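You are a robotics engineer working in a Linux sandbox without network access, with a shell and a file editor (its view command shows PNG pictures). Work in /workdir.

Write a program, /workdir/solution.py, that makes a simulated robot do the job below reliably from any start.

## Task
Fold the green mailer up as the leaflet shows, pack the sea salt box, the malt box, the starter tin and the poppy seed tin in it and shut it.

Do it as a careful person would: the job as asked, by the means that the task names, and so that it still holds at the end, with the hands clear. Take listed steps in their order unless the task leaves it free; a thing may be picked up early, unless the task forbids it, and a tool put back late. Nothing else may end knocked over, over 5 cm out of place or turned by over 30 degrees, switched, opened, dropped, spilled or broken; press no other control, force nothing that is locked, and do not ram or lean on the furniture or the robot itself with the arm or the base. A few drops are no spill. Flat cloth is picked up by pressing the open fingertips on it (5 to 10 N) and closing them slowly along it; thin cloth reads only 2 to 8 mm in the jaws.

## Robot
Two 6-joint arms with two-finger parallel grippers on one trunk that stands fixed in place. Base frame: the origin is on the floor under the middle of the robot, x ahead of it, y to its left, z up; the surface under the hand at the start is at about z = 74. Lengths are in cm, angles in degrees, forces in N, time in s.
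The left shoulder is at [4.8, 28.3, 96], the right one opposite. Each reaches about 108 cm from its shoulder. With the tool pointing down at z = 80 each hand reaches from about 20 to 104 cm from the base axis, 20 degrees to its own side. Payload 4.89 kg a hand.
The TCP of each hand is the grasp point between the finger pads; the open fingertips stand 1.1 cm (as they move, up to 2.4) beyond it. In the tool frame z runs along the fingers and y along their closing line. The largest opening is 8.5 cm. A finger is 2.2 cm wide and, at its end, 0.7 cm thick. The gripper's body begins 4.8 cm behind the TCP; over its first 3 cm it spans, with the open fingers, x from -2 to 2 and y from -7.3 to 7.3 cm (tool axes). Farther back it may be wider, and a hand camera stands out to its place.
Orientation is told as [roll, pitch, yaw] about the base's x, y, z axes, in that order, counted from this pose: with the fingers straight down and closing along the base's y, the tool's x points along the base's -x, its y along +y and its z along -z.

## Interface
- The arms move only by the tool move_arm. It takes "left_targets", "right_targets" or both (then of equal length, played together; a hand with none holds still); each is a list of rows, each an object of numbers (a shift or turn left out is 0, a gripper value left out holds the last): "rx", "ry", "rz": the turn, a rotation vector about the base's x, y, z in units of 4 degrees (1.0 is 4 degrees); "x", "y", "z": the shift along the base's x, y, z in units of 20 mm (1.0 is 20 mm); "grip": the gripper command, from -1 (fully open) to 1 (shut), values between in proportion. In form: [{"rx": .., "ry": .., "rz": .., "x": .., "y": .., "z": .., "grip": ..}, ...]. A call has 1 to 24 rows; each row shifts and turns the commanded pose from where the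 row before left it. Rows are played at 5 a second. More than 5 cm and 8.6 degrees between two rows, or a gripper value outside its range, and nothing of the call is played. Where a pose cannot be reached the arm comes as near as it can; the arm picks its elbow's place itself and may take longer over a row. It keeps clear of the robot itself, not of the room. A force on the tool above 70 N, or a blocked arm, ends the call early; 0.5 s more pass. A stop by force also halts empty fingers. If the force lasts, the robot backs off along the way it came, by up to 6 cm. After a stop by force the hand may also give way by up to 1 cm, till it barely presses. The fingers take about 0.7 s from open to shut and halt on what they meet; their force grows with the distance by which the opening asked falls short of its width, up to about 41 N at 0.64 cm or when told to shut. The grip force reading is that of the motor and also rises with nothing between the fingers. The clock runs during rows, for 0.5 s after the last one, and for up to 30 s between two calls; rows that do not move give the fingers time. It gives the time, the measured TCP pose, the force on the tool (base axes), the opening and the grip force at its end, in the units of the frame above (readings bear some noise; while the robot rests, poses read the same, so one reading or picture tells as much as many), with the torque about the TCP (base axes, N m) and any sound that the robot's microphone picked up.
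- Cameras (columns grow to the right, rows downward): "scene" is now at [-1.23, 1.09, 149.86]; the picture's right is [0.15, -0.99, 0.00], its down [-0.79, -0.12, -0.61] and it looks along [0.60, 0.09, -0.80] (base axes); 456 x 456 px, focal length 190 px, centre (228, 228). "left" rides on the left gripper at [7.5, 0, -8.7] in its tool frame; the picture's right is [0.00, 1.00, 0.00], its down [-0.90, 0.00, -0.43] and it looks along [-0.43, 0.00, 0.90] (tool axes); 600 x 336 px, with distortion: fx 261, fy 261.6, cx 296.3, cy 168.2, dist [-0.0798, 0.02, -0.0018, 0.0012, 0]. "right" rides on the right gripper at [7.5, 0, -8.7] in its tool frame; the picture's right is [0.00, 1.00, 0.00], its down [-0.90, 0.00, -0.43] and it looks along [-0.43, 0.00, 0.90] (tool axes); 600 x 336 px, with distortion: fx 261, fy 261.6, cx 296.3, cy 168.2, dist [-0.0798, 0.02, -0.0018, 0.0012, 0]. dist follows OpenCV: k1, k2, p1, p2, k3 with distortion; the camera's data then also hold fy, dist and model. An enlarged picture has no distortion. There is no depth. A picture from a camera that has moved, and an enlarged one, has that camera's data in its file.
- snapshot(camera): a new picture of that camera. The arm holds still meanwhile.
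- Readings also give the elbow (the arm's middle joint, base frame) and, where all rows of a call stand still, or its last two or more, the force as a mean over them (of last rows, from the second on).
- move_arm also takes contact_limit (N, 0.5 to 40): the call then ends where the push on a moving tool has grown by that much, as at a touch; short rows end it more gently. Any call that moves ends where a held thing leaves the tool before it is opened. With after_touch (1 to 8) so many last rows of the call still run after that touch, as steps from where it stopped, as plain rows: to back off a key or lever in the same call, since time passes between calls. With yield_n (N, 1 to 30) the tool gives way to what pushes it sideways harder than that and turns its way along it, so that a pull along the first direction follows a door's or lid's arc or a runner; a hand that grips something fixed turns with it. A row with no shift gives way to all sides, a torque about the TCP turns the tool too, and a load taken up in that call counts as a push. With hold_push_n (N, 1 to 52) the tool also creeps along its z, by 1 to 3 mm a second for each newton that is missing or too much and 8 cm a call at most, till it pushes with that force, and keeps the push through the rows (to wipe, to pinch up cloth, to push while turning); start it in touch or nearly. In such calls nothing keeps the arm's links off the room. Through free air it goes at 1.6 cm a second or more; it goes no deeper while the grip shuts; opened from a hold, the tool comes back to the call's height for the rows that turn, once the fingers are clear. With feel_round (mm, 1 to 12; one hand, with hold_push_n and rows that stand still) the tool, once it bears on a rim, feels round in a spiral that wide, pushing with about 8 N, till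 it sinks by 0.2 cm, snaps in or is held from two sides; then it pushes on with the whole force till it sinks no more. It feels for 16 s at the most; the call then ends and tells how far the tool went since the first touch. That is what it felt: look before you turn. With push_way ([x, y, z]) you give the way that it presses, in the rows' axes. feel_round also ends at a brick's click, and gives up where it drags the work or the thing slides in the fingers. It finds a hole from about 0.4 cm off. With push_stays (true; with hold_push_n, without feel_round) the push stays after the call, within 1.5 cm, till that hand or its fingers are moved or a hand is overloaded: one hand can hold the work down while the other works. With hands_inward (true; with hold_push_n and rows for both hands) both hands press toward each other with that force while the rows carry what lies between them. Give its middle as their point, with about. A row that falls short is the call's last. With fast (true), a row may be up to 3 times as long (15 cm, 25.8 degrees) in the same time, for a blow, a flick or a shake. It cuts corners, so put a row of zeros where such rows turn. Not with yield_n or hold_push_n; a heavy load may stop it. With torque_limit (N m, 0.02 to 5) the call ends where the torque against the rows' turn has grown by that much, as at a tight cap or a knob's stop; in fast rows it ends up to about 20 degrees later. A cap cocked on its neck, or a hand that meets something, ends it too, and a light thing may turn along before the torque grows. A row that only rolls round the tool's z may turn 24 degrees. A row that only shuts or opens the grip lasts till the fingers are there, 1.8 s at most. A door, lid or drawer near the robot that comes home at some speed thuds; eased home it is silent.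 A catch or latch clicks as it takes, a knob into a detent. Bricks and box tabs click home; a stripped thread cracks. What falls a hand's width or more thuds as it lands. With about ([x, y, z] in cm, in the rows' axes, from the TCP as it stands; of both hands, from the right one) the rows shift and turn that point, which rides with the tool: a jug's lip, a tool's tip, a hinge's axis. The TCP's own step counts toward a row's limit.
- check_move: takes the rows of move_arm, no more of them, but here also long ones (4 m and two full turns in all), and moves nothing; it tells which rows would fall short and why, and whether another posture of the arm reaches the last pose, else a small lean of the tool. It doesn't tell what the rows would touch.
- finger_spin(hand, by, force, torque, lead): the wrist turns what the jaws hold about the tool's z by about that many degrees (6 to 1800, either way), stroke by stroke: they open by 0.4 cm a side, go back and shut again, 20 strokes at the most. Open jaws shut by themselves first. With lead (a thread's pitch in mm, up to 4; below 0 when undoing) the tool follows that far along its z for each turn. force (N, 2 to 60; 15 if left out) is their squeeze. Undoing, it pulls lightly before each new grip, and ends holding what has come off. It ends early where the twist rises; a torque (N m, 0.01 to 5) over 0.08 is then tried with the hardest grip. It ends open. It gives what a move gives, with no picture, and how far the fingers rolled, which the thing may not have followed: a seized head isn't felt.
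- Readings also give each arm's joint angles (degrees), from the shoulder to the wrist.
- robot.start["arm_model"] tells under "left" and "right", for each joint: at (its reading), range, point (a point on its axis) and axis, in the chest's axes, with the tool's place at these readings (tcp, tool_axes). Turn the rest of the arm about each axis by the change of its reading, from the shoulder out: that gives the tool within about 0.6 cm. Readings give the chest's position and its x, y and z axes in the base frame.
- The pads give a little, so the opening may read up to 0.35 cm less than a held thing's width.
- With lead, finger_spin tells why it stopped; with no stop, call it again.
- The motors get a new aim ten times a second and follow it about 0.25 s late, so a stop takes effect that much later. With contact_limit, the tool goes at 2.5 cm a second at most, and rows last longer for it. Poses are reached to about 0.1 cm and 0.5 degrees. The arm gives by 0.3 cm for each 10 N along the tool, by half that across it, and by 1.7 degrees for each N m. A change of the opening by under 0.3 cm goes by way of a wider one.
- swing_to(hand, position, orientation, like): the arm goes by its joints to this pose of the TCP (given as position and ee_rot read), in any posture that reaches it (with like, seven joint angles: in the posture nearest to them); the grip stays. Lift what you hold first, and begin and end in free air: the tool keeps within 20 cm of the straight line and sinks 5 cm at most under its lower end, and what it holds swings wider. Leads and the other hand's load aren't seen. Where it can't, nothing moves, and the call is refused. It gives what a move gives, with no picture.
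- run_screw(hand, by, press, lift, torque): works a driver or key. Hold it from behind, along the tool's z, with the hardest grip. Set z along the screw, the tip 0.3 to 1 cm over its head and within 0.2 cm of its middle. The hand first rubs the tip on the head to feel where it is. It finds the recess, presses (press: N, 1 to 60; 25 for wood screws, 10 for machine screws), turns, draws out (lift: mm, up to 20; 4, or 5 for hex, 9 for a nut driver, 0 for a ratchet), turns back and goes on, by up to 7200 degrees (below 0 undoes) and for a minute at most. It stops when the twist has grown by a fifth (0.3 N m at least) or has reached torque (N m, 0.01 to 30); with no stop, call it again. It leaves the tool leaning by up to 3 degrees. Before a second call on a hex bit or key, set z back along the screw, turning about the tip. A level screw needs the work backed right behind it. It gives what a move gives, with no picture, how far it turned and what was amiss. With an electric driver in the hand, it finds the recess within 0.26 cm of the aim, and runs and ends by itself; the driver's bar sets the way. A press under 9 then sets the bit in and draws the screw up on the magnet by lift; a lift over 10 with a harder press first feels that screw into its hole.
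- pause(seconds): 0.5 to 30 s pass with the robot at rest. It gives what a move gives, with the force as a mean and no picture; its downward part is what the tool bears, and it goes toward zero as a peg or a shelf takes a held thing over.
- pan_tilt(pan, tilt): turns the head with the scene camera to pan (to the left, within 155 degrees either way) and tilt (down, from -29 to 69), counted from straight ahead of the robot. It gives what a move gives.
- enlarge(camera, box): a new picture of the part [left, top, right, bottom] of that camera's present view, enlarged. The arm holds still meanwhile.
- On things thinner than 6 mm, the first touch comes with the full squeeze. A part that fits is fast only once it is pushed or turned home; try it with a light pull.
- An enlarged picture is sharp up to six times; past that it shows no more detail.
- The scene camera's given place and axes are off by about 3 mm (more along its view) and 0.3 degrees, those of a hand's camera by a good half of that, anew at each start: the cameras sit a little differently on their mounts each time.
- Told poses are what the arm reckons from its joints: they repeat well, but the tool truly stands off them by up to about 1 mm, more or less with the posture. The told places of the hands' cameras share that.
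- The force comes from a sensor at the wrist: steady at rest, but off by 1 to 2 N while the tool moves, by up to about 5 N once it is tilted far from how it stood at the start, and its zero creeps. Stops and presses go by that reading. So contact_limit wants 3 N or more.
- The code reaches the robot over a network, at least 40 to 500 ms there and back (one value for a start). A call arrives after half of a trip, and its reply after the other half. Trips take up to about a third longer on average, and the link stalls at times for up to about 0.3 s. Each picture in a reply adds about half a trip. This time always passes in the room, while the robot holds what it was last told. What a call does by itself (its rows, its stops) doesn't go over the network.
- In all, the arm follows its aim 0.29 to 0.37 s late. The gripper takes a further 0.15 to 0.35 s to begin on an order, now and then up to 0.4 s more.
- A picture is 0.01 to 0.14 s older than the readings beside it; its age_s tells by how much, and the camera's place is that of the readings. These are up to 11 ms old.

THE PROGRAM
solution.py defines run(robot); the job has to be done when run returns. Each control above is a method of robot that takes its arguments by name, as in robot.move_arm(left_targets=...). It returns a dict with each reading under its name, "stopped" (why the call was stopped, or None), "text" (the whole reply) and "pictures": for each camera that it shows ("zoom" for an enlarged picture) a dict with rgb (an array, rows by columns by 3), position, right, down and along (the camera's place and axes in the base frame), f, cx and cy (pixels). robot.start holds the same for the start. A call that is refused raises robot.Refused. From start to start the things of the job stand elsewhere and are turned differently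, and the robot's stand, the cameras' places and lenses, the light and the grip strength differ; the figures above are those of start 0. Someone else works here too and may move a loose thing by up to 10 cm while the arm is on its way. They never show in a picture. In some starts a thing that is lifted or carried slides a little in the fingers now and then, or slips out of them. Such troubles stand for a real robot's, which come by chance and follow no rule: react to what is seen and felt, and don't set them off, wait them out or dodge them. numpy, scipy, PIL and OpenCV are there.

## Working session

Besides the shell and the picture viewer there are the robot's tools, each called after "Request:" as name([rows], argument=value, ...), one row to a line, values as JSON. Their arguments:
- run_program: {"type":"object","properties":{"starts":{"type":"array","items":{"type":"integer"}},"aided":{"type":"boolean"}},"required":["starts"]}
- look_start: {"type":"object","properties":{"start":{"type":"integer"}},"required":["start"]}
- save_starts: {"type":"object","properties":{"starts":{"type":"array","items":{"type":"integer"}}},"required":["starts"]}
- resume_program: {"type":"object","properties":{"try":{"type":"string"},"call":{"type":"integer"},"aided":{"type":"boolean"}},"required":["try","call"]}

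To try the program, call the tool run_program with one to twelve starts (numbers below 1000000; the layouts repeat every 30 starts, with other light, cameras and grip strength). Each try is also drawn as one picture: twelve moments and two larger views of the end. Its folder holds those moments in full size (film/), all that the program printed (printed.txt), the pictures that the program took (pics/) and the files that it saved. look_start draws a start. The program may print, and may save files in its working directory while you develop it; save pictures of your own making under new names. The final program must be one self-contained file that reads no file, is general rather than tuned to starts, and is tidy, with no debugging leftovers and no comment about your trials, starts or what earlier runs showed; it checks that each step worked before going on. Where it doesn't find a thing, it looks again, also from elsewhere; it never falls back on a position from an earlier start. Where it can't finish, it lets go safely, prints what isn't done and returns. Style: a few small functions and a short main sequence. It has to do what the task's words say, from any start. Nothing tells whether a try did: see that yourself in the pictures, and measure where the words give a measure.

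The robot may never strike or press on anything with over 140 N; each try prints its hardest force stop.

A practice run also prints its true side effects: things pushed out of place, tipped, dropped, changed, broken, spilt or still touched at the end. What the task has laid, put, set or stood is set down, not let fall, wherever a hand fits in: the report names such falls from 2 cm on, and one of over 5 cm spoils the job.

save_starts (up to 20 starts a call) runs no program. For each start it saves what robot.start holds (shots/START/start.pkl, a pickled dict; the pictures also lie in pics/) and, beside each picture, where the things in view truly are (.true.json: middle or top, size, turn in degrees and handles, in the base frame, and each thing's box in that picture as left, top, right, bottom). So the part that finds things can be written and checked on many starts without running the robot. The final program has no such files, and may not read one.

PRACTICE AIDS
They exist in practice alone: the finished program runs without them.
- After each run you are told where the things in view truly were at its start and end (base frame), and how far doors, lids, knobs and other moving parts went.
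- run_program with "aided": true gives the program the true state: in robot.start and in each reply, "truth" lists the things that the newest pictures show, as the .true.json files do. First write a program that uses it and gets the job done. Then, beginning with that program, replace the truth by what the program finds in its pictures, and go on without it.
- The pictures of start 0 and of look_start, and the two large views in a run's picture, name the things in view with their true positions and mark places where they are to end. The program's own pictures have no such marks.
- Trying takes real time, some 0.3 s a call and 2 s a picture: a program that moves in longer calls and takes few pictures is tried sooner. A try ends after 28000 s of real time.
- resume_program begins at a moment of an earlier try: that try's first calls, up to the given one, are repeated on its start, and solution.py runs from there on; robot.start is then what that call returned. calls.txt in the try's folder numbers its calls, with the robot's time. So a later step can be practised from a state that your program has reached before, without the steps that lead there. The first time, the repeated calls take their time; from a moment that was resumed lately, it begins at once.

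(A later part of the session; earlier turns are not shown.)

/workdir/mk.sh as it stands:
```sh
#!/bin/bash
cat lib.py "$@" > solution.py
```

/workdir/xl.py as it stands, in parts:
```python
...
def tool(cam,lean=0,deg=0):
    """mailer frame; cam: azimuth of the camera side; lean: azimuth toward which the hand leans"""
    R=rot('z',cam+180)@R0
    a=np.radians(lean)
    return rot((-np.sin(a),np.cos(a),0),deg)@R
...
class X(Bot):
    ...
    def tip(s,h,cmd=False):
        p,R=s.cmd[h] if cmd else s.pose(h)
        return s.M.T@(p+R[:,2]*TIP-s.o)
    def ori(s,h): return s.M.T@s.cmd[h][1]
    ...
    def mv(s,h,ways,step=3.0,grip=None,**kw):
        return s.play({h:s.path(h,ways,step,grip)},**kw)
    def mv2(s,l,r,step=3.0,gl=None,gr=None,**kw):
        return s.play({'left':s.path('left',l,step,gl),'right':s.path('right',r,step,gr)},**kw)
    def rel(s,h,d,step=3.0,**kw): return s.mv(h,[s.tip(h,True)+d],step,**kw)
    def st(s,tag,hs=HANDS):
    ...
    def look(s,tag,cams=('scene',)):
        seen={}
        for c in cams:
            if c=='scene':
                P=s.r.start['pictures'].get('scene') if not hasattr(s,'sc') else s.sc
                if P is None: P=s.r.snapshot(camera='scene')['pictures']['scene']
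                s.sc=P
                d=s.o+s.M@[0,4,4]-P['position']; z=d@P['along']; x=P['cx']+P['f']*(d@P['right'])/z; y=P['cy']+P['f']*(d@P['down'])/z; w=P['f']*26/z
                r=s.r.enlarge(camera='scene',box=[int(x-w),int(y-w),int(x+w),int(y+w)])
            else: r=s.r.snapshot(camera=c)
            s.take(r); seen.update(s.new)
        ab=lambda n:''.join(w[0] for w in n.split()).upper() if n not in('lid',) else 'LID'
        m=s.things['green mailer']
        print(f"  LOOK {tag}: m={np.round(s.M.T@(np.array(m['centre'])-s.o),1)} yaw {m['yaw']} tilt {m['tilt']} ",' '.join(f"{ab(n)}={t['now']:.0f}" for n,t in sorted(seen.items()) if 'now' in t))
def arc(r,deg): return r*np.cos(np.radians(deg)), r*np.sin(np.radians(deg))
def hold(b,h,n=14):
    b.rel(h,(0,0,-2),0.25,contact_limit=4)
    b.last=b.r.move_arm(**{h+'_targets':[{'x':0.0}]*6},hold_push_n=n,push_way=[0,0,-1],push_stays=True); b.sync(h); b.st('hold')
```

Request:
run_program(starts=[13], aided=true)

```text
start 13: the program ran to its end; ended at 105 s after 40 calls; force stops 0; side effects: kit box is still touched; picture: runs/007_start13/film.png
truly, at the start (base frame, cm): green mailer middle [73.3, -0.8, 74.1], turned -92.0 degrees; sea salt box middle [98.5, 17.3, 74.9], turned -87.0 degrees; green mailer inside top [73.7, -0.8, 74.3], turned -92.0 degrees; malt box middle [95.3, -21.2, 74.9], turned -102.0 degrees; starter tin middle [73.9, 34.3, 74.9], turned 20.0 degrees; poppy seed tin middle [79.3, -27.0, 74.9], turned -51.0 degrees; green mailer right inner wall middle [72.7, -19.9, 74.1], turned to 0.0 degrees (shut 90.0, open 0.0); green mailer right wall top middle [72.8, -16.6, 74.1], turned to 0.0 degrees (shut 90.0, open 0.0); green mailer right front ear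 middle [64.6, -11.9, 74.1], turned to -0.0 degrees (shut 90.0, open 0.0); green mailer right outer wall middle [72.9, -13.2, 74.1], turned to -0.0 degrees (shut 90.0, open 0.0); green mailer right back ear middle [81.2, -12.5, 74.1], turned to 0.0 degrees (shut 90.0, open 0.0); green mailer left front ear middle [65.3, 10.8, 74.1], turned to -0.0 degrees (shut 90.0, open 0.0); green mailer front wall middle [64.8, -0.6, 74.1], turned to 0.0 degrees (shut 90.0, open 0.0); green mailer left wall top middle [73.7, 14.9, 74.1], turned to 0.0 degrees (shut 90.0, open 0.0); green mailer left inner wall middle [73.8, 18.3, 74.1], turned to 0.0 degrees (shut 90.0, open 0.0); green mailer left outer wall middle [73.6, 11.6, 74.1], turned to -0.0 degrees (shut 90.0, open 0.0)
truly, at the end (base frame, cm): green mailer middle [73.3, -0.8, 74.1], turned -92.0 degrees; green mailer inside top [73.7, -0.9, 74.3], turned -92.0 degrees; starter tin middle [73.9, 34.3, 74.9], turned 20.0 degrees; poppy seed tin middle [79.3, -27.0, 74.9], turned -51.0 degrees; green mailer front wall middle [64.9, -0.6, 74.2], turned to 1.1 degrees (shut 90.0, open 0.0); green mailer left outer wall middle [73.7, 11.6, 74.1], turned to 0.0 degrees (shut 90.0, open 0.0); green mailer back wall middle [81.8, -1.1, 74.1], turned to 0.0 degrees (shut 90.0, open 0.0); green mailer left back ear middle [82.0, 10.3, 74.2], turned to 0.0 degrees (shut 90.0, open 0.0); green mailer left wall top middle [73.8, 14.9, 74.2], turned to -0.0 degrees (shut 90.0, open 0.0); green mailer right front ear middle [64.7, -12.0, 74.2], turned to -0.0 degrees (shut 90.0, open 0.0); green mailer left front ear middle [65.3, 10.8, 74.2], turned to 0.0 degrees (shut 90.0, open 0.0); green mailer left inner wall middle [73.9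, 18.3, 74.2], turned to -0.0 degrees (shut 90.0, open 0.0); green mailer lid middle [90.1, -1.3, 74.2], turned to -0.0 degrees (shut 90.0, open 0.0); green mailer right outer wall middle [73.0, -13.2, 74.1], turned to 0.0 degrees (shut 90.0, open 0.0); green mailer left lid wing middle [90.4, 9.1, 74.1], turned to 0.0 degrees (shut 90.0, open 0.0); green mailer right back ear middle [81.3, -12.4, 74.2], turned to 0.0 degrees (shut 90.0, open 0.0)
truly, parts that move: green mailer right inner wall turns from 90 (shut) to 0 (open) degrees: 0 at the start, 0 to 0 on the way, 0 at the end; green mailer right wall top turns from 90 (shut) to 0 (open) degrees: 0 at the start, 0 to 0 on the way, -0 at the end; green mailer right front ear turns from 90 (shut) to 0 (open) degrees: -0 at the start, -0 to -0 on the way, -0 at the end; green mailer right outer wall turns from 90 (shut) to 0 (open) degrees: -0 at the start, -0 to -0 on the way, 0 at the end; green mailer right back ear turns from 90 (shut) to 0 (open) degrees: 0 at the start, 0 to 0 on the way, 0 at the end; green mailer left front ear turns from 90 (shut) to 0 (open) degrees: -0 at the start, -0 to -0 on the way, 0 at the end; green mailer front wall turns from 90 (shut) to 0 (open) degrees: 0 at the start, 0 to 1.2 on the way, 1.1 at the end; green mailer left wall top turns from 90 (shut) to 0 (open) degrees: 0 at the start, 0 to 0 on the way, -0 at the end
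3.7] | r: [2.45 -12.49 0.55] F[-0.4 -0.3 -0.5]
a10 t=18.1 | l: [-2.95 1.12 0.92] F[-0.0 -2.4 13.3] | r: [2.45 -12.42 0.89] F[-0.5 -0.3 -0.1]
a15 t=19.3 | l: [-2.95 1.12 0.92] F[-0.0 -2.4 13.1] | r: [2.44 -12.33 1.35] F[0.1 0.0 0.2]
a20 t=20.4 | l: [-2.95 1.12 0.92] F[-0.6 -2.4 13.2] | r: [2.50 -12.11 1.77] F[-0.5 -0.7 -0.8]
a30 t=21.8 | l: [-2.95 1.12 0.92] F[-0.2 -2.3 13.2] | r: [2.49 -11.67 2.48] F[0.2 -0.8 -0.4]
a45 t=23.3 | l: [-2.95 1.12 0.92] F[-0.8 -2.1 13.7] | r: [2.54 -10.60 3.55] F[0.0 -0.5 -0.3]
  LOOK 45: m=[0.  0.  0.1] yaw -92.0 tilt 0  BW=0 FW=1 LBE=0 LFE=0 LIW=-0 LLW=0 LOW=0 LWT=-0 LID=-0 RBE=0 RFE=-0 ROW=0
a60 t=25.9 | l: [-2.95 1.12 0.92] F[-0.3 -2.3 13.6] | r: [2.54 -9.71 4.03] F[0.1 -0.6 -0.6]
a75 t=27.1 | l: [-2.95 1.12 0.92] F[-0.3 -2.0 13.5] | r: [2.53 -8.26 4.01] F[-0.6 -0.3 -0.2]
a90 t=28.5 | l: [-2.95 1.12 0.92] F[-0.0 -2.0 13.5] | r: [2.51 -6.63 4.03] F[0.5 -0.4 -0.2]
  LOOK 90: m=[0.  0.  0.1] yaw -92.0 tilt 0  BW=0 FW=1 LBE=0 LFE=0 LIW=-0 LLW=0 LOW=0 LWT=-0 LID=-0 RFE=-0 ROW=0 RWT=-0
back t=31.6 | l: [-2.95 1.12 0.92] F[-0.4 -1.6 12.8] | r: [2.54 -13.24 4.02] F[0.0 -0.2 -0.9]
  LOOK rel90: m=[0.  0.  0.1] yaw -92.0 tilt 0  BW=0 FW=1 LBE=0 LFE=0 LIW=-0 LLW=0 LOW=0 LWT=-0 LID=-0 RBE=0 RFE=-0 ROW=0
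  LOOK rel90: m=[0.  0.  0.1] yaw -92.0 tilt 0  BW=0 FW=1 LBE=0 LFE=0 LIW=-0 LLW=0 LOW=0 LWT=-0 LID=-0 RBE=0 RFE=-0 ROW=0
fold t=55.8 | l: [-2.95 1.13 0.92] F[-0.2 -2.3 13.8] | r: [2.63 -5.11 4.45] F[-0.6 -1.0 -0.8]
  LOOK 110: m=[0.  0.  0.1] yaw -92.0 tilt 0  BW=0 FW=1 LBE=0 LFE=0 LIW=-0 LLW=0 LOW=0 LWT=-0 LID=-0 RFE=-0 ROW=0 RWT=-0
  LOOK rel110: m=[0.  0.  0.1] yaw -92.0 tilt 0  BW=0 FW=1 LBE=0 LFE=0 LIW=-0 LLW=0 LOW=0 LWT=-0 LID=-0 RBE=0 RFE=-0 ROW=0
fold t=62.1 | l: [-2.95 1.13 0.92] F[-0.2 -2.3 13.1] | r: [2.64 -3.70 3.65] F[-0.4 -1.2 -0.1]
  LOOK 130: m=[0.  0.  0.1] yaw -92.0 tilt 0  BW=0 FW=1 LBE=0 LFE=0 LIW=-0 LOW=0 LWT=-0 LID=-0 RBE=0 RFE=-0 ROW=0 RWT=-0
  LOOK rel130: m=[0.  0.  0.1] yaw -92.0 tilt 0  BW=0 FW=1 LBE=0 LFE=0 LIW=-0 LLW=0 LOW=0 LWT=-0 LID=-0 RBE=0 RFE=-0 ROW=0
fold t=69.2 | l: [-2.95 1.13 0.92] F[-0.3 -2.4 13.4] | r: [2.54 -2.78 2.49] F[-0.1 -0.6 -0.1]
  LOOK 150: m=[0.  0.  0.1] yaw -92.0 tilt 0  BW=0 FW=1 LBE=0 LFE=0 LIW=-0 LOW=0 LWT=-0 LID=-0 RBE=0 RFE=-0 ROW=0 RWT=-0
  LOOK rel150: m=[0.  0.  0.1] yaw -92.0 tilt 0  BW=0 FW=1 LBE=0 LFE=0 LIW=-0 LLW=0 LOW=0 LWT=-0 LID=-0 RBE=0 RFE=-0 ROW=0
  LOOK rel: m=[0.  0.  0.1] yaw -92.0 tilt 0  BW=0 FW=1 LBE=0 LFE=0 LIW=-0 LLW=0 LOW=0 LWT=-0 LID=-0 RBE=0 RFE=-0 ROW=0
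```

```bash
cd /workdir; head -10 runs/007_start13/printed.txt
```

```text
pre t=3.6 | l: [-2.94 1.00 11.95] F[-0.4 -0.8 -0.3] | r: [2.49 -13.33 11.96] F[-0.2 -0.9 -0.5]
pre t=5.4 | l: [-2.94 1.06 1.92] F[-0.1 -0.9 -0.1] | r: [2.52 -13.26 0.95] F[-0.3 -0.2 -0.1]
hold t=9.6 | l: [-2.94 1.08 0.92] F[-0.7 -4.6 14.1] | r: [2.52 -13.29 1.00] F[0.1 -0.2 0.3]
head pan, tilt: [4.2, 40.9]
touch t=11.6 | l: [-2.94 1.09 0.92] F[-0.9 -4.7 14.6] | r: [2.49 -13.32 -0.01] F[-0.6 -0.3 -0.3]
up t=12.8 | l: [-2.93 1.09 0.92] F[-0.6 -4.7 14.1] | r: [2.49 -13.31 0.02] F[-0.3 -0.4 0.2]
edge t=14.8 | l: [-2.95 1.12 0.93] F[0.1 -3.1 13.5] | r: [2.47 -12.64 0.04] F[0.1 -0.2 -0.5]
a3 t=15.9 | l: [-2.95 1.11 0.92] F[-0.2 -2.5 13.6] | r: [2.49 -12.58 0.27] F[0.2 -1.0 -0.3]
a6 t=17.1 | l: [-2.95 1.12 0.92] F[-0.3 -2.8 13.7] | r: [2.45 -12.49 0.55] F[-0.4 -0.3 -0.5]
a10 t=18.1 | l: [-2.95 1.12 0.92] F[-0.0 -2.4 13.3] | r: [2.45 -12.42 0.89] F[-0.5 -0.3 -0.1]
```

```bash
cd /workdir
cat > e2.py <<'EOF'
def run(robot):
    b=X(robot)
    RL=tool(0,180,30); RR=tool(-90,0,0)
    b.mv2([((-3,1,12),RL)],[((2.5,-13.3,12),RR)],gl=1,gr=1)
    b.mv2([((-3,1,2),RL)],[((2.5,-13.3,1),RR)])
    hold(b,'left',20)
    b.rel('right',(0,0,-2),0.25,contact_limit=4)
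    b.rel('right',(0,0,0.04)); 
    b.rel('right',(0,1.5,0),0.15,contact_limit=3); b.st('edge')
    b.rel('right',(0,0.1,0)); b.st('in',['right'])
    b.rel('right',(0,0.1,0)); b.st('in')
    p=b.tip('right',True)
    for a in (2,4,6,10,15,20,30,45):
        c,s=arc(6.1,a)
        b.mv('right',[p+(0,6.1-c,s*0.9)],0.5); b.st(f'a{a}',['right'])
    b.look('45',('left',))
    if b.things['front wall']['now']<20: return
    for a in (60,75,90):
        c,s=arc(6.1,a)
        b.mv('right',[(2.5,-5.4-c-1.1-0.15,4.0)],1); b.st(f'a{a}',['right'])
    b.look('90',('scene','left'))
    b.mv('right',[(2.5,-13.3,4.0)],1)
    b.look('rel90',('left',))
    robot.pause(seconds=20)
    b.look('rel90',('left',))
    b.rel('left',(0,0,1)); b.mv('left',[(-3,4,2)]); hold(b,'left')
    for top in (110,130,150):
        w=[(2.5,-13.3,4.0),(2.5,-6.65,4.0)]
        for a in range(100,top+1,10):
            c,s=arc(4.5,a); w.append((2.5,-5.4-c-1.1-0.15,s+0.2))
        b.mv('right',w,1.5); b.st('fold',['right'])
        b.look(f'{top}',('left',))
        b.mv('right',w[::-1],1.5)
        b.look(f'rel{top}',('left',))
    robot.pause(seconds=30)
    b.look('rel',('left',))
EOF
sed -i "s/if 'now' in t))/if 'now' in t and abs(t['now'])>1.5))/" xl.py
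./mk.sh xl.py e2.py
```

```text
(no output)
```

Request:
run_program(starts=[13], aided=true)

```text
start 13: the program ran to its end; ended at 28 s after 18 calls; force stops 0; side effects: kit box is still touched; picture: runs/008_start13/film.png
truly, at the start (base frame, cm): green mailer middle [73.3, -0.8, 74.1], turned -92.0 degrees; sea salt box middle [98.5, 17.3, 74.9], turned -87.0 degrees; green mailer inside top [73.7, -0.8, 74.3], turned -92.0 degrees; malt box middle [95.3, -21.2, 74.9], turned -102.0 degrees; starter tin middle [73.9, 34.3, 74.9], turned 20.0 degrees; poppy seed tin middle [79.3, -27.0, 74.9], turned -51.0 degrees; green mailer right inner wall middle [72.7, -19.9, 74.1], turned to 0.0 degrees (shut 90.0, open 0.0); green mailer right wall top middle [72.8, -16.6, 74.1], turned to 0.0 degrees (shut 90.0, open 0.0); green mailer right front ear middle [64.6, -11.9, 74.1], turned to -0.0 degrees (shut 90.0, open 0.0); green mailer right outer wall middle [72.9, -13.2, 74.1], turned to -0.0 degrees (shut 90.0, open 0.0); green mailer right back ear middle [81.2, -12.5, 74.1], turned to 0.0 degrees (shut 90.0, open 0.0); green mailer left front ear middle [65.3, 10.8, 74.1], turned to -0.0 degrees (shut 90.0, open 0.0); green mailer front wall middle [64.8, -0.6, 74.1], turned to 0.0 degrees (shut 90.0, open 0.0); green mailer left wall top middle [73.7, 14.9, 74.1], turned to 0.0 degrees (shut 90.0, open 0.0); green mailer left inner wall middle [73.8, 18.3, 74.1], turned to 0.0 degrees (shut 90.0, open 0.0); green mailer left outer wall middle [73.6, 11.6, 74.1], turned to -0.0 degrees (shut 90.0, open 0.0)
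truly, at the end (base frame, cm): green mailer middle [73.4, -0.8, 74.1], turned -92.0 degrees; green mailer inside top [73.8, -0.9, 74.3], turned -92.0 degrees; starter tin middle [73.9, 34.3, 74.9], turned 20.0 degrees; poppy seed tin middle [79.3, -27.0, 74.9], turned -51.0 degrees; green mailer front wall middle [65.0, -0.6, 74.2], turned to 0.4 degrees (shut 90.0, open 0.0); green mailer left outer wall middle [73.7, 11.6, 74.2], turned to 0.1 degrees (shut 90.0, open 0.0); green mailer back wall middle [81.8, -1.1, 74.2], turned to 0.0 degrees (shut 90.0, open 0.0); green mailer right front ear middle [64.8, -12.0, 74.2], turned to -0.0 degrees (shut 90.0, open 0.0); green mailer left wall top middle [73.8, 14.9, 74.2], turned to -0.0 degrees (shut 90.0, open 0.0); green mailer left front ear middle [65.4, 10.7, 74.2], turned to 0.0 degrees (shut 90.0, open 0.0); green mailer left inner wall middle [73.9, 18.3, 74.2], turned to -0.0 degrees (shut 90.0, open 0.0); green mailer right outer wall middle [73.0, -13.2, 74.1], turned to 0.0 degrees (shut 90.0, open 0.0); green mailer lid middle [90.1, -1.3, 74.2], turned to -0.0 degrees (shut 90.0, open 0.0); green mailer left lid wing middle [90.4, 9.1, 74.2], turned to 0.0 degrees (shut 90.0, open 0.0); green mailer right back ear middle [81.4, -12.4, 74.2], turned to 0.0 degrees (shut 90.0, open 0.0); green mailer right wall top middle [73.0, -16.6, 74.2], turned to -0.0 degrees (shut 90.0, open 0.0)
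truly, parts that move: green mailer right inner wall turns from 90 (shut) to 0 (open) degrees: 0 at the start, 0 to 0 on the way, 0 at the end; green mailer right wall top turns from 90 (shut) to 0 (open) degrees: 0 at the start, 0 to 0 on the way, -0 at the end; green mailer right front ear turns from 90 (shut) to 0 (open) degrees: -0 at the start, -0 to -0 on the way, -0 at the end; green mailer right outer wall turns from 90 (shut) to 0 (open) degrees: -0 at the start, -0 to -0 on the way, 0 at the end; green mailer right back ear turns from 90 (shut) to 0 (open) degrees: 0 at the start, 0 to 0 on the way, 0 at the end; green mailer left front ear turns from 90 (shut) to 0 (open) degrees: -0 at the start, -0 to -0 on the way, 0 at the end; green mailer front wall turns from 90 (shut) to 0 (open) degrees: 0 at the start, 0 to 4.3 on the way, 0.4 at the end; green mailer left wall top turns from 90 (shut) to 0 (open) degrees: 0 at the start, 0 to 0 on the way, -0 at the end
hold t=9.6 | l: [-3.00 1.06 0.91] F[-0.9 -6.5 19.9] | r: [2.50 -13.30 1.03] F[0.0 -0.3 0.2]
edge t=15.1 | l: [-3.04 1.11 0.90] F[-1.0 -5.3 19.3] | r: [2.50 -12.58 0.02] F[-0.1 -0.5 -0.3]
in t=16.2 | r: [2.48 -12.55 0.06] F[0.0 -1.4 -0.1]
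in t=17.3 | l: [-3.05 1.12 0.90] F[-3.0 -4.5 19.2] | r: [2.47 -12.55 0.03] F[1.1 -5.4 1.5]
a2 t=18.4 | r: [2.49 -12.53 0.09] F[1.0 -4.8 -0.4]
a4 t=19.6 | r: [2.48 -12.50 0.28] F[0.5 -4.7 -0.9]
a6 t=20.7 | r: [2.51 -12.49 0.48] F[0.1 -4.1 -2.0]
a10 t=21.8 | r: [2.47 -12.34 1.00] F[0.1 -0.5 -0.6]
a15 t=22.9 | r: [2.43 -12.20 1.42] F[-0.5 -0.6 -0.9]
a20 t=24.0 | r: [2.54 -12.03 1.84] F[0.3 0.1 -0.6]
a30 t=25.4 | r: [2.45 -11.60 2.78] F[-0.1 -0.6 -0.9]
a45 t=27.0 | r: [2.51 -10.62 3.90] F[-0.1 -0.2 -0.5]
  LOOK 45: m=[-0.   0.1  0.1] yaw -92.0 tilt 0
```

```bash
cd /workdir; python3 - <<'EOF'
s=open('/workdir/e2.py').read()
s=s.replace("hold(b,'left',20)","hold(b,'left',32)").replace("(-3,1,","(-1,3,").replace("2.5,","0.0+2.5,")
s=s.replace("b.rel('right',(0,0,0.04)); ","b.rel('right',(0,0,0.0)); ")
s=s.replace("""    b.rel('right',(0,0.1,0)); b.st('in')
""","""    b.rel('right',(0,0.1,0)); b.st('in',['right'])
    b.rel('right',(0,0.12,0)); b.st('in')
""").replace("(2,4,6,10,15,20,30,45)","(2,4,6,8,10,13,16,20,25,30,37,45)").replace("s*0.9","s*0.97")
open('/workdir/e2.py','w').write(s)
EOF
./mk.sh xl.py e2.py
```

```text
(no output)
```

Request:
run_program(starts=[13], aided=true)

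```text
start 13: the program ran to its end; ended at 34 s after 23 calls; force stops 0; side effects: kit box is still touched; picture: runs/009_start13/film.png
truly, at the start (base frame, cm): green mailer middle [73.3, -0.8, 74.1], turned -92.0 degrees; sea salt box middle [98.5, 17.3, 74.9], turned -87.0 degrees; green mailer inside top [73.7, -0.8, 74.3], turned -92.0 degrees; malt box middle [95.3, -21.2, 74.9], turned -102.0 degrees; starter tin middle [73.9, 34.3, 74.9], turned 20.0 degrees; poppy seed tin middle [79.3, -27.0, 74.9], turned -51.0 degrees; green mailer right inner wall middle [72.7, -19.9, 74.1], turned to 0.0 degrees (shut 90.0, open 0.0); green mailer right wall top middle [72.8, -16.6, 74.1], turned to 0.0 degrees (shut 90.0, open 0.0); green mailer right front ear middle [64.6, -11.9, 74.1], turned to -0.0 degrees (shut 90.0, open 0.0); green mailer right outer wall middle [72.9, -13.2, 74.1], turned to -0.0 degrees (shut 90.0, open 0.0); green mailer right back ear middle [81.2, -12.5, 74.1], turned to 0.0 degrees (shut 90.0, open 0.0); green mailer left front ear middle [65.3, 10.8, 74.1], turned to -0.0 degrees (shut 90.0, open 0.0); green mailer front wall middle [64.8, -0.6, 74.1], turned to 0.0 degrees (shut 90.0, open 0.0); green mailer left wall top middle [73.7, 14.9, 74.1], turned to 0.0 degrees (shut 90.0, open 0.0); green mailer left inner wall middle [73.8, 18.3, 74.1], turned to 0.0 degrees (shut 90.0, open 0.0); green mailer left outer wall middle [73.6, 11.6, 74.1], turned to -0.0 degrees (shut 90.0, open 0.0)
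truly, at the end (base frame, cm): green mailer middle [73.3, -0.9, 74.1], turned -92.0 degrees; green mailer inside top [73.7, -0.9, 74.3], turned -92.0 degrees; poppy seed tin middle [79.3, -27.0, 74.9], turned -51.0 degrees; green mailer back wall middle [81.8, -1.1, 74.1], turned to 0.0 degrees (shut 90.0, open 0.0); green mailer front wall middle [64.9, -0.6, 74.2], turned to -0.0 degrees (shut 90.0, open 0.0); green mailer left back ear middle [82.0, 10.2, 74.2], turned to 0.0 degrees (shut 90.0, open 0.0); green mailer left outer wall middle [73.7, 11.5, 74.2], turned to 0.0 degrees (shut 90.0, open 0.0); green mailer right front ear middle [64.7, -12.0, 74.2], turned to -0.0 degrees (shut 90.0, open 0.0); green mailer left wall top middle [73.8, 14.9, 74.2], turned to -0.0 degrees (shut 90.0, open 0.0); green mailer lid middle [90.1, -1.4, 74.2], turned to -0.0 degrees (shut 90.0, open 0.0); green mailer left front ear middle [65.4, 10.8, 74.2], turned to 0.0 degrees (shut 90.0, open 0.0); green mailer right back ear middle [81.3, -12.5, 74.2], turned to 0.0 degrees (shut 90.0, open 0.0); green mailer right outer wall middle [73.0, -13.3, 74.2], turned to 0.0 degrees (shut 90.0, open 0.0); green mailer left lid wing middle [90.4, 9.0, 74.1], turned to 0.0 degrees (shut 90.0, open 0.0); green mailer left inner wall middle [73.9, 18.2, 74.2], turned to -0.0 degrees (shut 90.0, open 0.0); green mailer right wall top middle [72.9, -16.6, 74.2], turned to -0.0 degrees (shut 90.0, open 0.0)
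truly, parts that move: green mailer right inner wall turns from 90 (shut) to 0 (open) degrees: 0 at the start, 0 to 0 on the way, 0 at the end; green mailer right wall top turns from 90 (shut) to 0 (open) degrees: 0 at the start, 0 to 0 on the way, -0 at the end; green mailer right front ear turns from 90 (shut) to 0 (open) degrees: -0 at the start, -0 to -0 on the way, -0 at the end; green mailer right outer wall turns from 90 (shut) to 0 (open) degrees: -0 at the start, -0 to -0 on the way, 0 at the end; green mailer right back ear turns from 90 (shut) to 0 (open) degrees: 0 at the start, 0 to 0 on the way, 0 at the end; green mailer left front ear turns from 90 (shut) to 0 (open) degrees: -0 at the start, -0 to -0 on the way, 0 at the end; green mailer front wall turns from 90 (shut) to 0 (open) degrees: 0 at the start, 0 to 0 on the way, -0 at the end; green mailer left wall top turns from 90 (shut) to 0 (open) degrees: 0 at the start, 0 to 0 on the way, -0 at the end
hold t=9.5 | l: [-1.11 3.05 0.90] F[-3.7 -10.5 31.6] | r: [2.49 -13.33 1.07] F[0.4 0.1 0.1]
edge t=14.9 | l: [-1.10 3.07 0.90] F[-3.7 -10.4 31.8] | r: [2.49 -13.28 -0.01] F[0.3 0.4 0.8]
in t=16.1 | r: [2.44 -13.21 0.01] F[1.0 -3.0 3.7]
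in t=17.1 | r: [2.41 -13.15 -0.01] F[0.9 -2.5 3.8]
in t=18.2 | l: [-1.09 3.08 0.90] F[-3.4 -9.2 31.5] | r: [2.45 -13.08 -0.01] F[-1.1 -3.0 4.4]
a2 t=19.6 | r: [2.42 -12.99 0.09] F[-0.1 -0.7 0.2]
a4 t=20.6 | r: [2.48 -12.92 0.34] F[-0.6 -0.6 -0.8]
a6 t=21.8 | r: [2.43 -12.92 0.51] F[0.1 -0.5 -0.5]
a8 t=22.9 | r: [2.43 -12.89 0.69] F[0.4 -0.6 -0.6]
a10 t=24.0 | r: [2.44 -12.90 0.90] F[0.0 -0.3 -0.7]
a13 t=25.1 | r: [2.40 -12.83 1.19] F[0.0 -0.9 -0.7]
a16 t=26.2 | r: [2.44 -12.74 1.50] F[0.4 -0.2 -0.2]
a20 t=27.5 | r: [2.44 -12.58 1.91] F[0.1 -0.9 -0.4]
a25 t=28.8 | r: [2.40 -12.40 2.35] F[-0.1 -0.7 -0.5]
a30 t=30.1 | r: [2.45 -12.16 2.87] F[-0.2 -0.3 -0.2]
a37 t=31.6 | r: [2.39 -11.79 3.42] F[-0.2 -0.3 -0.8]
a45 t=33.0 | r: [2.41 -11.22 4.11] F[-0.1 -0.5 -0.6]
  LOOK 45: m=[0.1 0.  0.1] yaw -92.0 tilt 0
```

```bash
cd /workdir; python3 - <<'EOF'
s=open('/workdir/e2.py').read()
s=s.replace("b.rel('right',(0,0,0.0)); ","b.rel('right',(0,0,0.1)); ").replace("0.15,contact_limit=3)","0.15,contact_limit=5)")
open('/workdir/e2.py','w').write(s)
EOF
./mk.sh xl.py e2.py
```

```text
(no output)
```

Request:
run_program(starts=[13], aided=true)

```text
start 13: the program ran to its end; ended at 34 s after 23 calls; force stops 0; side effects: kit box is still touched; picture: runs/010_start13/film.png
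truly, at the start (base frame, cm): green mailer middle [73.3, -0.8, 74.1], turned -92.0 degrees; sea salt box middle [98.5, 17.3, 74.9], turned -87.0 degrees; green mailer inside top [73.7, -0.8, 74.3], turned -92.0 degrees; malt box middle [95.3, -21.2, 74.9], turned -102.0 degrees; starter tin middle [73.9, 34.3, 74.9], turned 20.0 degrees; poppy seed tin middle [79.3, -27.0, 74.9], turned -51.0 degrees; green mailer right inner wall middle [72.7, -19.9, 74.1], turned to 0.0 degrees (shut 90.0, open 0.0); green mailer right wall top middle [72.8, -16.6, 74.1], turned to 0.0 degrees (shut 90.0, open 0.0); green mailer right front ear middle [64.6, -11.9, 74.1], turned to -0.0 degrees (shut 90.0, open 0.0); green mailer right outer wall middle [72.9, -13.2, 74.1], turned to -0.0 degrees (shut 90.0, open 0.0); green mailer right back ear middle [81.2, -12.5, 74.1], turned to 0.0 degrees (shut 90.0, open 0.0); green mailer left front ear middle [65.3, 10.8, 74.1], turned to -0.0 degrees (shut 90.0, open 0.0); green mailer front wall middle [64.8, -0.6, 74.1], turned to 0.0 degrees (shut 90.0, open 0.0); green mailer left wall top middle [73.7, 14.9, 74.1], turned to 0.0 degrees (shut 90.0, open 0.0); green mailer left inner wall middle [73.8, 18.3, 74.1], turned to 0.0 degrees (shut 90.0, open 0.0); green mailer left outer wall middle [73.6, 11.6, 74.1], turned to -0.0 degrees (shut 90.0, open 0.0)
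truly, at the end (base frame, cm): green mailer middle [73.4, -0.9, 74.1], turned -92.0 degrees; green mailer inside top [73.8, -0.9, 74.3], turned -92.0 degrees; poppy seed tin middle [79.3, -27.0, 74.9], turned -51.0 degrees; green mailer back wall middle [81.9, -1.1, 74.1], turned to 0.0 degrees (shut 90.0, open 0.0); green mailer front wall middle [65.0, -0.7, 74.2], turned to -0.0 degrees (shut 90.0, open 0.0); green mailer left back ear middle [82.1, 10.3, 74.2], turned to 0.0 degrees (shut 90.0, open 0.0); green mailer left outer wall middle [73.8, 11.5, 74.2], turned to 0.0 degrees (shut 90.0, open 0.0); green mailer right front ear middle [64.8, -12.0, 74.2], turned to -0.0 degrees (shut 90.0, open 0.0); green mailer left wall top middle [73.9, 14.9, 74.2], turned to -0.0 degrees (shut 90.0, open 0.0); green mailer lid middle [90.2, -1.3, 74.2], turned to -0.0 degrees (shut 90.0, open 0.0); green mailer left front ear middle [65.4, 10.7, 74.1], turned to 0.0 degrees (shut 90.0, open 0.0); green mailer right back ear middle [81.5, -12.5, 74.2], turned to 0.0 degrees (shut 90.0, open 0.0); green mailer right outer wall middle [73.1, -13.3, 74.2], turned to 0.0 degrees (shut 90.0, open 0.0); green mailer left lid wing middle [90.5, 9.1, 74.1], turned to 0.0 degrees (shut 90.0, open 0.0); green mailer left inner wall middle [74.0, 18.2, 74.2], turned to -0.0 degrees (shut 90.0, open 0.0); green mailer right wall top middle [73.0, -16.7, 74.2], turned to -0.0 degrees (shut 90.0, open 0.0)
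truly, parts that move: green mailer right inner wall turns from 90 (shut) to 0 (open) degrees: 0 at the start, 0 to 0 on the way, 0 at the end; green mailer right wall top turns from 90 (shut) to 0 (open) degrees: 0 at the start, 0 to 0 on the way, -0 at the end; green mailer right front ear turns from 90 (shut) to 0 (open) degrees: -0 at the start, -0 to -0 on the way, -0 at the end; green mailer right outer wall turns from 90 (shut) to 0 (open) degrees: -0 at the start, -0 to -0 on the way, 0 at the end; green mailer right back ear turns from 90 (shut) to 0 (open) degrees: 0 at the start, 0 to 0 on the way, 0 at the end; green mailer left front ear turns from 90 (shut) to 0 (open) degrees: -0 at the start, -0 to -0 on the way, 0 at the end; green mailer front wall turns from 90 (shut) to 0 (open) degrees: 0 at the start, 0 to 9.8 on the way, -0 at the end; green mailer left wall top turns from 90 (shut) to 0 (open) degrees: 0 at the start, 0 to 0 on the way, -0 at the end
hold t=9.5 | l: [-1.11 3.05 0.90] F[-3.7 -10.5 31.6] | r: [2.49 -13.33 1.07] F[0.4 0.1 0.1]
edge t=16.0 | l: [-1.09 3.09 0.90] F[-3.3 -9.8 31.3] | r: [2.48 -12.57 0.01] F[0.8 -1.7 0.7]
in t=17.1 | r: [2.47 -12.56 0.04] F[0.7 -2.1 0.1]
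in t=18.2 | r: [2.48 -12.55 0.02] F[1.3 -5.1 1.3]
in t=19.3 | l: [-1.13 3.13 0.89] F[-3.1 -7.9 30.9] | r: [2.52 -12.54 0.01] F[1.5 -6.6 0.7]
a2 t=20.4 | r: [2.51 -12.53 0.12] F[0.8 -6.9 -0.8]
a4 t=21.6 | r: [2.52 -12.50 0.33] F[0.7 -6.8 -1.7]
a6 t=22.7 | r: [2.51 -12.50 0.57] F[1.5 -6.5 -2.0]
a8 t=23.8 | r: [2.51 -12.42 0.75] F[1.3 -6.1 -2.3]
a10 t=24.9 | r: [2.50 -12.42 0.96] F[1.0 -6.3 -1.9]
a13 t=26.0 | r: [2.45 -12.34 1.23] F[1.3 -5.9 -2.2]
a16 t=27.2 | r: [2.44 -12.02 1.67] F[-0.8 -0.4 -0.5]
a20 t=28.3 | r: [2.43 -11.91 2.01] F[0.4 -0.8 -1.0]
a25 t=29.6 | r: [2.49 -11.73 2.49] F[0.1 -0.3 -0.9]
a30 t=31.0 | r: [2.45 -11.48 3.00] F[0.1 -0.2 -0.9]
a37 t=32.3 | r: [2.48 -11.02 3.61] F[0.2 -0.8 -0.4]
a45 t=33.6 | r: [2.52 -10.53 4.21] F[0.2 -0.7 -0.6]
  LOOK 45: m=[0.1 0.1 0.1] yaw -92.0 tilt 0
```

```bash
cd /workdir; cat > e2.py <<'EOF'
def run(robot):
    b=X(robot)
    RL=tool(0,180,30); RR=tool(-90,0,0)
    b.mv2([((-3,3,12),RL)],[((1.5+1,-13.3,12),RR)],gl=1,gr=1)
    b.mv2([((-3,3,2),RL)],[((2.5,-13.3,1),RR)])
    hold(b,'left',35)
    b.rel('right',(0,0,-2),0.25,contact_limit=4)
    b.rel('right',(0,0,0.1)); 
    b.rel('right',(0,1.5,0),0.15,contact_limit=5); b.st('edge')
    p=b.tip('right',True)*[1,1,0]+[0,6.1,0.05]
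    def pt(a,r):
        c,s=arc(r,a); return p+(0,-c,s)
    for a in (0,5,10,15,20,30,45,60):
        b.mv('right',[pt(a,5.5)],0.3); b.st(f'a{a}',['right'])
    b.look('60',('left',))
    if b.things['front wall']['now']<20: return
    b.mv('right',[pt(60,7),pt(50,9)]); b.look('rel60',('left',))
    robot.pause(seconds=20); b.look('rel60',('left',))
    for top in (90,110,130,150):
        w=[(2.5,-13.3,4.0),(2.5,-13.3,1.0),(2.5,-9,2.0),(2.5,-6.65,4.0)]
        for a in range(100,top+1,10):
            c,s=arc(4.5,a); w.append((2.5,-5.4-c-1.1-0.15,s+0.2))
        b.mv('right',w,1.5); b.st('fold',['right'])
        b.look(f'{top}',('left',))
        b.mv('right',w[::-1],1.5)
        b.look(f'rel{top}',('left',))
    robot.pause(seconds=30)
    b.look('rel',('left',))
EOF
./mk.sh xl.py e2.py
```

```text
(no output)
```

Request:
run_program(starts=[13], aided=true)

```text
start 13: the program ran to its end; ended at 29 s after 16 calls; force stops 0; side effects: kit box is still touched; picture: runs/011_start13/film.png
truly, at the start (base frame, cm): green mailer middle [73.3, -0.8, 74.1], turned -92.0 degrees; sea salt box middle [98.5, 17.3, 74.9], turned -87.0 degrees; green mailer inside top [73.7, -0.8, 74.3], turned -92.0 degrees; malt box middle [95.3, -21.2, 74.9], turned -102.0 degrees; starter tin middle [73.9, 34.3, 74.9], turned 20.0 degrees; poppy seed tin middle [79.3, -27.0, 74.9], turned -51.0 degrees; green mailer right inner wall middle [72.7, -19.9, 74.1], turned to 0.0 degrees (shut 90.0, open 0.0); green mailer right wall top middle [72.8, -16.6, 74.1], turned to 0.0 degrees (shut 90.0, open 0.0); green mailer right front ear middle [64.6, -11.9, 74.1], turned to -0.0 degrees (shut 90.0, open 0.0); green mailer right outer wall middle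 [72.9, -13.2, 74.1], turned to -0.0 degrees (shut 90.0, open 0.0); green mailer right back ear middle [81.2, -12.5, 74.1], turned to 0.0 degrees (shut 90.0, open 0.0); green mailer left front ear middle [65.3, 10.8, 74.1], turned to -0.0 degrees (shut 90.0, open 0.0); green mailer front wall middle [64.8, -0.6, 74.1], turned to 0.0 degrees (shut 90.0, open 0.0); green mailer left wall top middle [73.7, 14.9, 74.1], turned to 0.0 degrees (shut 90.0, open 0.0); green mailer left inner wall middle [73.8, 18.3, 74.1], turned to 0.0 degrees (shut 90.0, open 0.0); green mailer left outer wall middle [73.6, 11.6, 74.1], turned to -0.0 degrees (shut 90.0, open 0.0)
truly, at the end (base frame, cm): green mailer middle [73.6, -0.9, 74.1], turned -91.0 degrees; green mailer inside top [74.0, -0.9, 74.3], turned -91.0 degrees; starter tin middle [73.9, 34.3, 74.9], turned 20.0 degrees; poppy seed tin middle [79.3, -27.0, 74.9], turned -51.0 degrees; green mailer back wall middle [82.1, -1.0, 74.2], turned to 0.1 degrees (shut 90.0, open 0.0); green mailer front wall middle [65.2, -0.7, 74.2], turned to -0.0 degrees (shut 90.0, open 0.0); green mailer left outer wall middle [73.8, 11.5, 74.2], turned to 0.2 degrees (shut 90.0, open 0.0); green mailer left back ear middle [82.1, 10.4, 74.2], turned to 0.1 degrees (shut 90.0, open 0.0); green mailer right front ear middle [65.1, -12.1, 74.2], turned to 0.0 degrees (shut 90.0, open 0.0); green mailer left wall top middle [73.9, 14.9, 74.2], turned to -0.0 degrees (shut 90.0, open 0.0); green mailer left front ear middle [65.5, 10.6, 74.2], turned to 0.0 degrees (shut 90.0, open 0.0); green mailer lid middle [90.4, -1.1, 74.2], turned to -0.1 degrees (shut 90.0, open 0.0); green mailer left lid wing middle [90.6, 9.3, 74.2], turned to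 -0.0 degrees (shut 90.0, open 0.0); green mailer left inner wall middle [73.9, 18.2, 74.2], turned to -0.0 degrees (shut 90.0, open 0.0); green mailer right outer wall middle [73.4, -13.3, 74.2], turned to 0.3 degrees (shut 90.0, open 0.0); green mailer right back ear middle [81.7, -12.4, 74.2], turned to 0.0 degrees (shut 90.0, open 0.0)
truly, parts that move: green mailer right inner wall turns from 90 (shut) to 0 (open) degrees: 0 at the start, 0 to 0 on the way, 0 at the end; green mailer right wall top turns from 90 (shut) to 0 (open) degrees: 0 at the start, 0 to 0 on the way, 0 at the end; green mailer right front ear turns from 90 (shut) to 0 (open) degrees: -0 at the start, -0 to -0 on the way, 0 at the end; green mailer right outer wall turns from 90 (shut) to 0 (open) degrees: -0 at the start, -0 to 0.3 on the way, 0.3 at the end; green mailer right back ear turns from 90 (shut) to 0 (open) degrees: 0 at the start, 0 to 0 on the way, 0 at the end; green mailer left front ear turns from 90 (shut) to 0 (open) degrees: -0 at the start, -0 to -0 on the way, 0 at the end; green mailer front wall turns from 90 (shut) to 0 (open) degrees: 0 at the start, 0 to 11.6 on the way, -0 at the end; green mailer left wall top turns from 90 (shut) to 0 (open) degrees: 0 at the start, 0 to 0 on the way, -0 at the end
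hold t=9.5 | l: [-3.07 2.97 0.89] F[-1.5 -11.2 35.4] | r: [2.47 -13.32 1.06] F[0.4 0.1 0.1]
edge t=16.0 | l: [-3.08 3.05 0.89] F[-1.5 -9.9 34.8] | r: [2.51 -12.54 -0.02] F[0.8 -1.4 0.7]
a0 t=17.5 | r: [2.55 -12.35 0.03] F[2.2 -9.7 1.7] ERR[0.04 -0.41 -0.02]
a5 t=18.8 | r: [2.55 -12.32 0.34] F[2.1 -8.3 -1.5] ERR[0.04 -0.40 -0.19]
a10 t=20.1 | r: [2.57 -12.22 0.90] F[3.6 -9.7 -2.0]
a15 t=21.5 | r: [2.55 -12.13 1.34] F[3.1 -9.1 -1.9]
a20 t=22.8 | r: [2.41 -11.62 1.94] F[0.1 -0.8 -0.7]
a30 t=24.5 | r: [2.49 -11.22 2.81] F[-0.3 -0.4 -0.2]
a45 t=26.4 | r: [2.45 -10.41 3.96] F[-0.4 -0.9 -0.9]
a60 t=28.4 | r: [2.50 -9.25 4.84] F[0.3 -0.4 -0.5]
  LOOK 60: m=[0.1 0.3 0.1] yaw -91.0 tilt 0
```

```bash
cd /workdir; python3 - <<'EOF'
s=open('/workdir/e2.py').read()
s=s.replace("""    for a in (0,5,10,15,20,30,45,60):
        b.mv('right',[pt(a,5.5)],0.3); b.st(f'a{a}',['right'])
""","""    b.mv('right',[pt(0,5.5)],0.3); b.st(f'a0',['right'])
    b.mv('right',[pt(a,5.4) for a in (10,20,30,45,60)],3); b.st(f'a60',['right'])
""")
open('/workdir/e2.py','w').write(s)
EOF
./mk.sh xl.py e2.py
```

```text
(no output)
```

Request:
run_program(starts=[13], aided=true)

```text
start 13: the program ran to its end; ended at 21 s after 10 calls; force stops 1, the hardest at 70 N; side effects: kit box is still touched; picture: runs/012_start13/film.png
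truly, at the start (base frame, cm): green mailer middle [73.3, -0.8, 74.1], turned -92.0 degrees; sea salt box middle [98.5, 17.3, 74.9], turned -87.0 degrees; green mailer inside top [73.7, -0.8, 74.3], turned -92.0 degrees; malt box middle [95.3, -21.2, 74.9], turned -102.0 degrees; starter tin middle [73.9, 34.3, 74.9], turned 20.0 degrees; poppy seed tin middle [79.3, -27.0, 74.9], turned -51.0 degrees; green mailer right inner wall middle [72.7, -19.9, 74.1], turned to 0.0 degrees (shut 90.0, open 0.0); green mailer right wall top middle [72.8, -16.6, 74.1], turned to 0.0 degrees (shut 90.0, open 0.0); green mailer right front ear middle [64.6, -11.9, 74.1], turned to -0.0 degrees (shut 90.0, open 0.0); green mailer right outer wall middle [72.9, -13.2, 74.1], turned to -0.0 degrees (shut 90.0, open 0.0); green mailer right back ear middle [81.2, -12.5, 74.1], turned to 0.0 degrees (shut 90.0, open 0.0); green mailer left front ear middle [65.3, 10.8, 74.1], turned to -0.0 degrees (shut 90.0, open 0.0); green mailer front wall middle [64.8, -0.6, 74.1], turned to 0.0 degrees (shut 90.0, open 0.0); green mailer left wall top middle [73.7, 14.9, 74.1], turned to 0.0 degrees (shut 90.0, open 0.0); green mailer left inner wall middle [73.8, 18.3, 74.1], turned to 0.0 degrees (shut 90.0, open 0.0); green mailer left outer wall middle [73.6, 11.6, 74.1], turned to -0.0 degrees (shut 90.0, open 0.0)
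truly, at the end (base frame, cm): green mailer middle [73.8, -0.8, 74.1], turned -91.0 degrees; green mailer inside top [74.2, -0.8, 74.3], turned -91.0 degrees; starter tin middle [73.9, 34.3, 74.9], turned 20.0 degrees; poppy seed tin middle [79.3, -27.0, 74.9], turned -51.0 degrees; green mailer front wall middle [65.3, -0.7, 74.2], turned to 1.2 degrees (shut 90.0, open 0.0); green mailer back wall middle [82.2, -1.0, 74.2], turned to 0.0 degrees (shut 90.0, open 0.0); green mailer left outer wall middle [74.0, 11.6, 74.2], turned to 0.0 degrees (shut 90.0, open 0.0); green mailer left back ear middle [82.3, 10.4, 74.2], turned to 0.0 degrees (shut 90.0, open 0.0); green mailer right front ear middle [65.2, -12.0, 74.2], turned to 0.0 degrees (shut 90.0, open 0.0); green mailer left wall top middle [74.0, 15.0, 74.2], turned to -0.0 degrees (shut 90.0, open 0.0); green mailer left front ear middle [65.7, 10.7, 74.2], turned to 0.0 degrees (shut 90.0, open 0.0); green mailer lid middle [90.5, -1.1, 74.2], turned to 0.0 degrees (shut 90.0, open 0.0); green mailer left inner wall middle [74.1, 18.3, 74.2], turned to -0.0 degrees (shut 90.0, open 0.0); green mailer left lid wing middle [90.7, 9.3, 74.2], turned to -0.0 degrees (shut 90.0, open 0.0); green mailer right outer wall middle [73.5, -13.2, 74.2], turned to 0.2 degrees (shut 90.0, open 0.0); green mailer right back ear middle [81.9, -12.3, 74.2], turned to 0.0 degrees (shut 90.0, open 0.0)
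truly, parts that move: green mailer right inner wall turns from 90 (shut) to 0 (open) degrees: 0 at the start, 0 to 0 on the way, 0 at the end; green mailer right wall top turns from 90 (shut) to 0 (open) degrees: 0 at the start, 0 to 0 on the way, 0 at the end; green mailer right front ear turns from 90 (shut) to 0 (open) degrees: -0 at the start, -0 to -0 on the way, 0 at the end; green mailer right outer wall turns from 90 (shut) to 0 (open) degrees: -0 at the start, -0 to 0.2 on the way, 0.2 at the end; green mailer right back ear turns from 90 (shut) to 0 (open) degrees: 0 at the start, 0 to 0 on the way, 0 at the end; green mailer left front ear turns from 90 (shut) to 0 (open) degrees: -0 at the start, -0 to -0 on the way, 0 at the end; green mailer front wall turns from 90 (shut) to 0 (open) degrees: 0 at the start, 0 to 1.2 on the way, 1.2 at the end; green mailer left wall top turns from 90 (shut) to 0 (open) degrees: 0 at the start, 0 to 0 on the way, -0 at the end
hold t=9.4 | l: [-3.07 3.03 0.89] F[-1.4 -10.8 35.5] | r: [2.47 -13.38 1.01] F[0.4 -0.2 0.5]
edge t=16.0 | l: [-3.06 3.06 0.89] F[-1.2 -8.5 34.8] | r: [2.51 -12.57 -0.02] F[0.5 -2.3 1.0]
a0 t=17.6 | r: [2.54 -12.34 0.00] F[0.1 0.0 2.5] | STOP stopped in row 3 (left hand): the force on the tool passed its limit at 70 N (the readings are from after the stop); the commanded pose is now the measured one
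a60 t=20.4 | r: [2.49 -9.35 4.77] F[-0.8 -0.1 -0.9]
  LOOK 60: m=[-0.   0.5  0.1] yaw -91.0 tilt 0
```

```bash
cd /workdir
cat > e3.py <<'EOF'
def flift(b,h,edge,n,L,delta,angles,step,lean=0,show=False):
    """edge: point on free edge; n: outward unit"""
    n=np.array([*n,0.]); az=np.degrees(np.arctan2(n[1],n[0]))
    R=b.ori(h); e=np.array([*edge,0.])
    b.mv(h,[e+n*1.8+(0,0,1)])
    b.rel(h,(0,0,-2),0.25,contact_limit=4)
    b.rel(h,(0,0,0.1))
    b.rel(h,-n*1.5,0.15,contact_limit=4); b.st('edge',[h])
    p=b.tip(h,True)*[1,1,0]-n*L+[0,0,0.05]
    def pt(a,r):
        c,s=arc(r,a); return p+n*c+(0,0,s)
    b.mv(h,[pt(0,L-delta)]); b.st('in',[h])
    if show:
        for a in angles: b.mv(h,[pt(a,L-delta)],step); b.st(f'a{a}',[h])
    else:
        b.mv(h,[pt(a,L-delta) for a in angles],step); b.st('top',[h])
    return pt
def run(robot):
    b=X(robot)
    RL=tool(0,180,30); RR=tool(-90,0,0)
    b.mv2([((-3,1,12),RL)],[((2.5,-13.3,12),RR)],gl=1,gr=1)
    b.mv('left',[(-3,1,2)]); hold(b,'left',18)
    pt=flift(b,'right',(2.5,-11.5),(0,-1),6.1,0.4,(10,20,30,45),3)
    b.look('front',('left',))
    b.mv('right',[pt(45,8),pt(45,12)]); b.look('rel',('left',))
    b.mv('right',[(10,-10,15),((24.3,0,10),tool(-90,0,0))])
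    b.mv('right',[((24.3,0,10),tool(0,0,0))])
    pt=flift(b,'right',(22.2,0),(1,0),12.9,0.4,(5,10,15,20,30,40),1,show=True)
    b.look('side',('scene','left'))
    b.mv('right',[pt(40,16)]); b.look('rel',('scene','left',))
    b.mv('right',[((20,15,15),tool(-90,0,0)),((3,29.3,8),tool(-90,-90,15))]); b.st('far')
    b.mv('right',[((3,29.3,8),tool(-90,0,0))]); b.st('far')
    pt=flift(b,'right',(3,27.5),(0,1),22.1,0.4,(3,6,9,12,16,20,25),1,show=True)
    b.look('lid',('scene','right'))
EOF
./mk.sh xl.py e3.py
```

```text
(no output)
```

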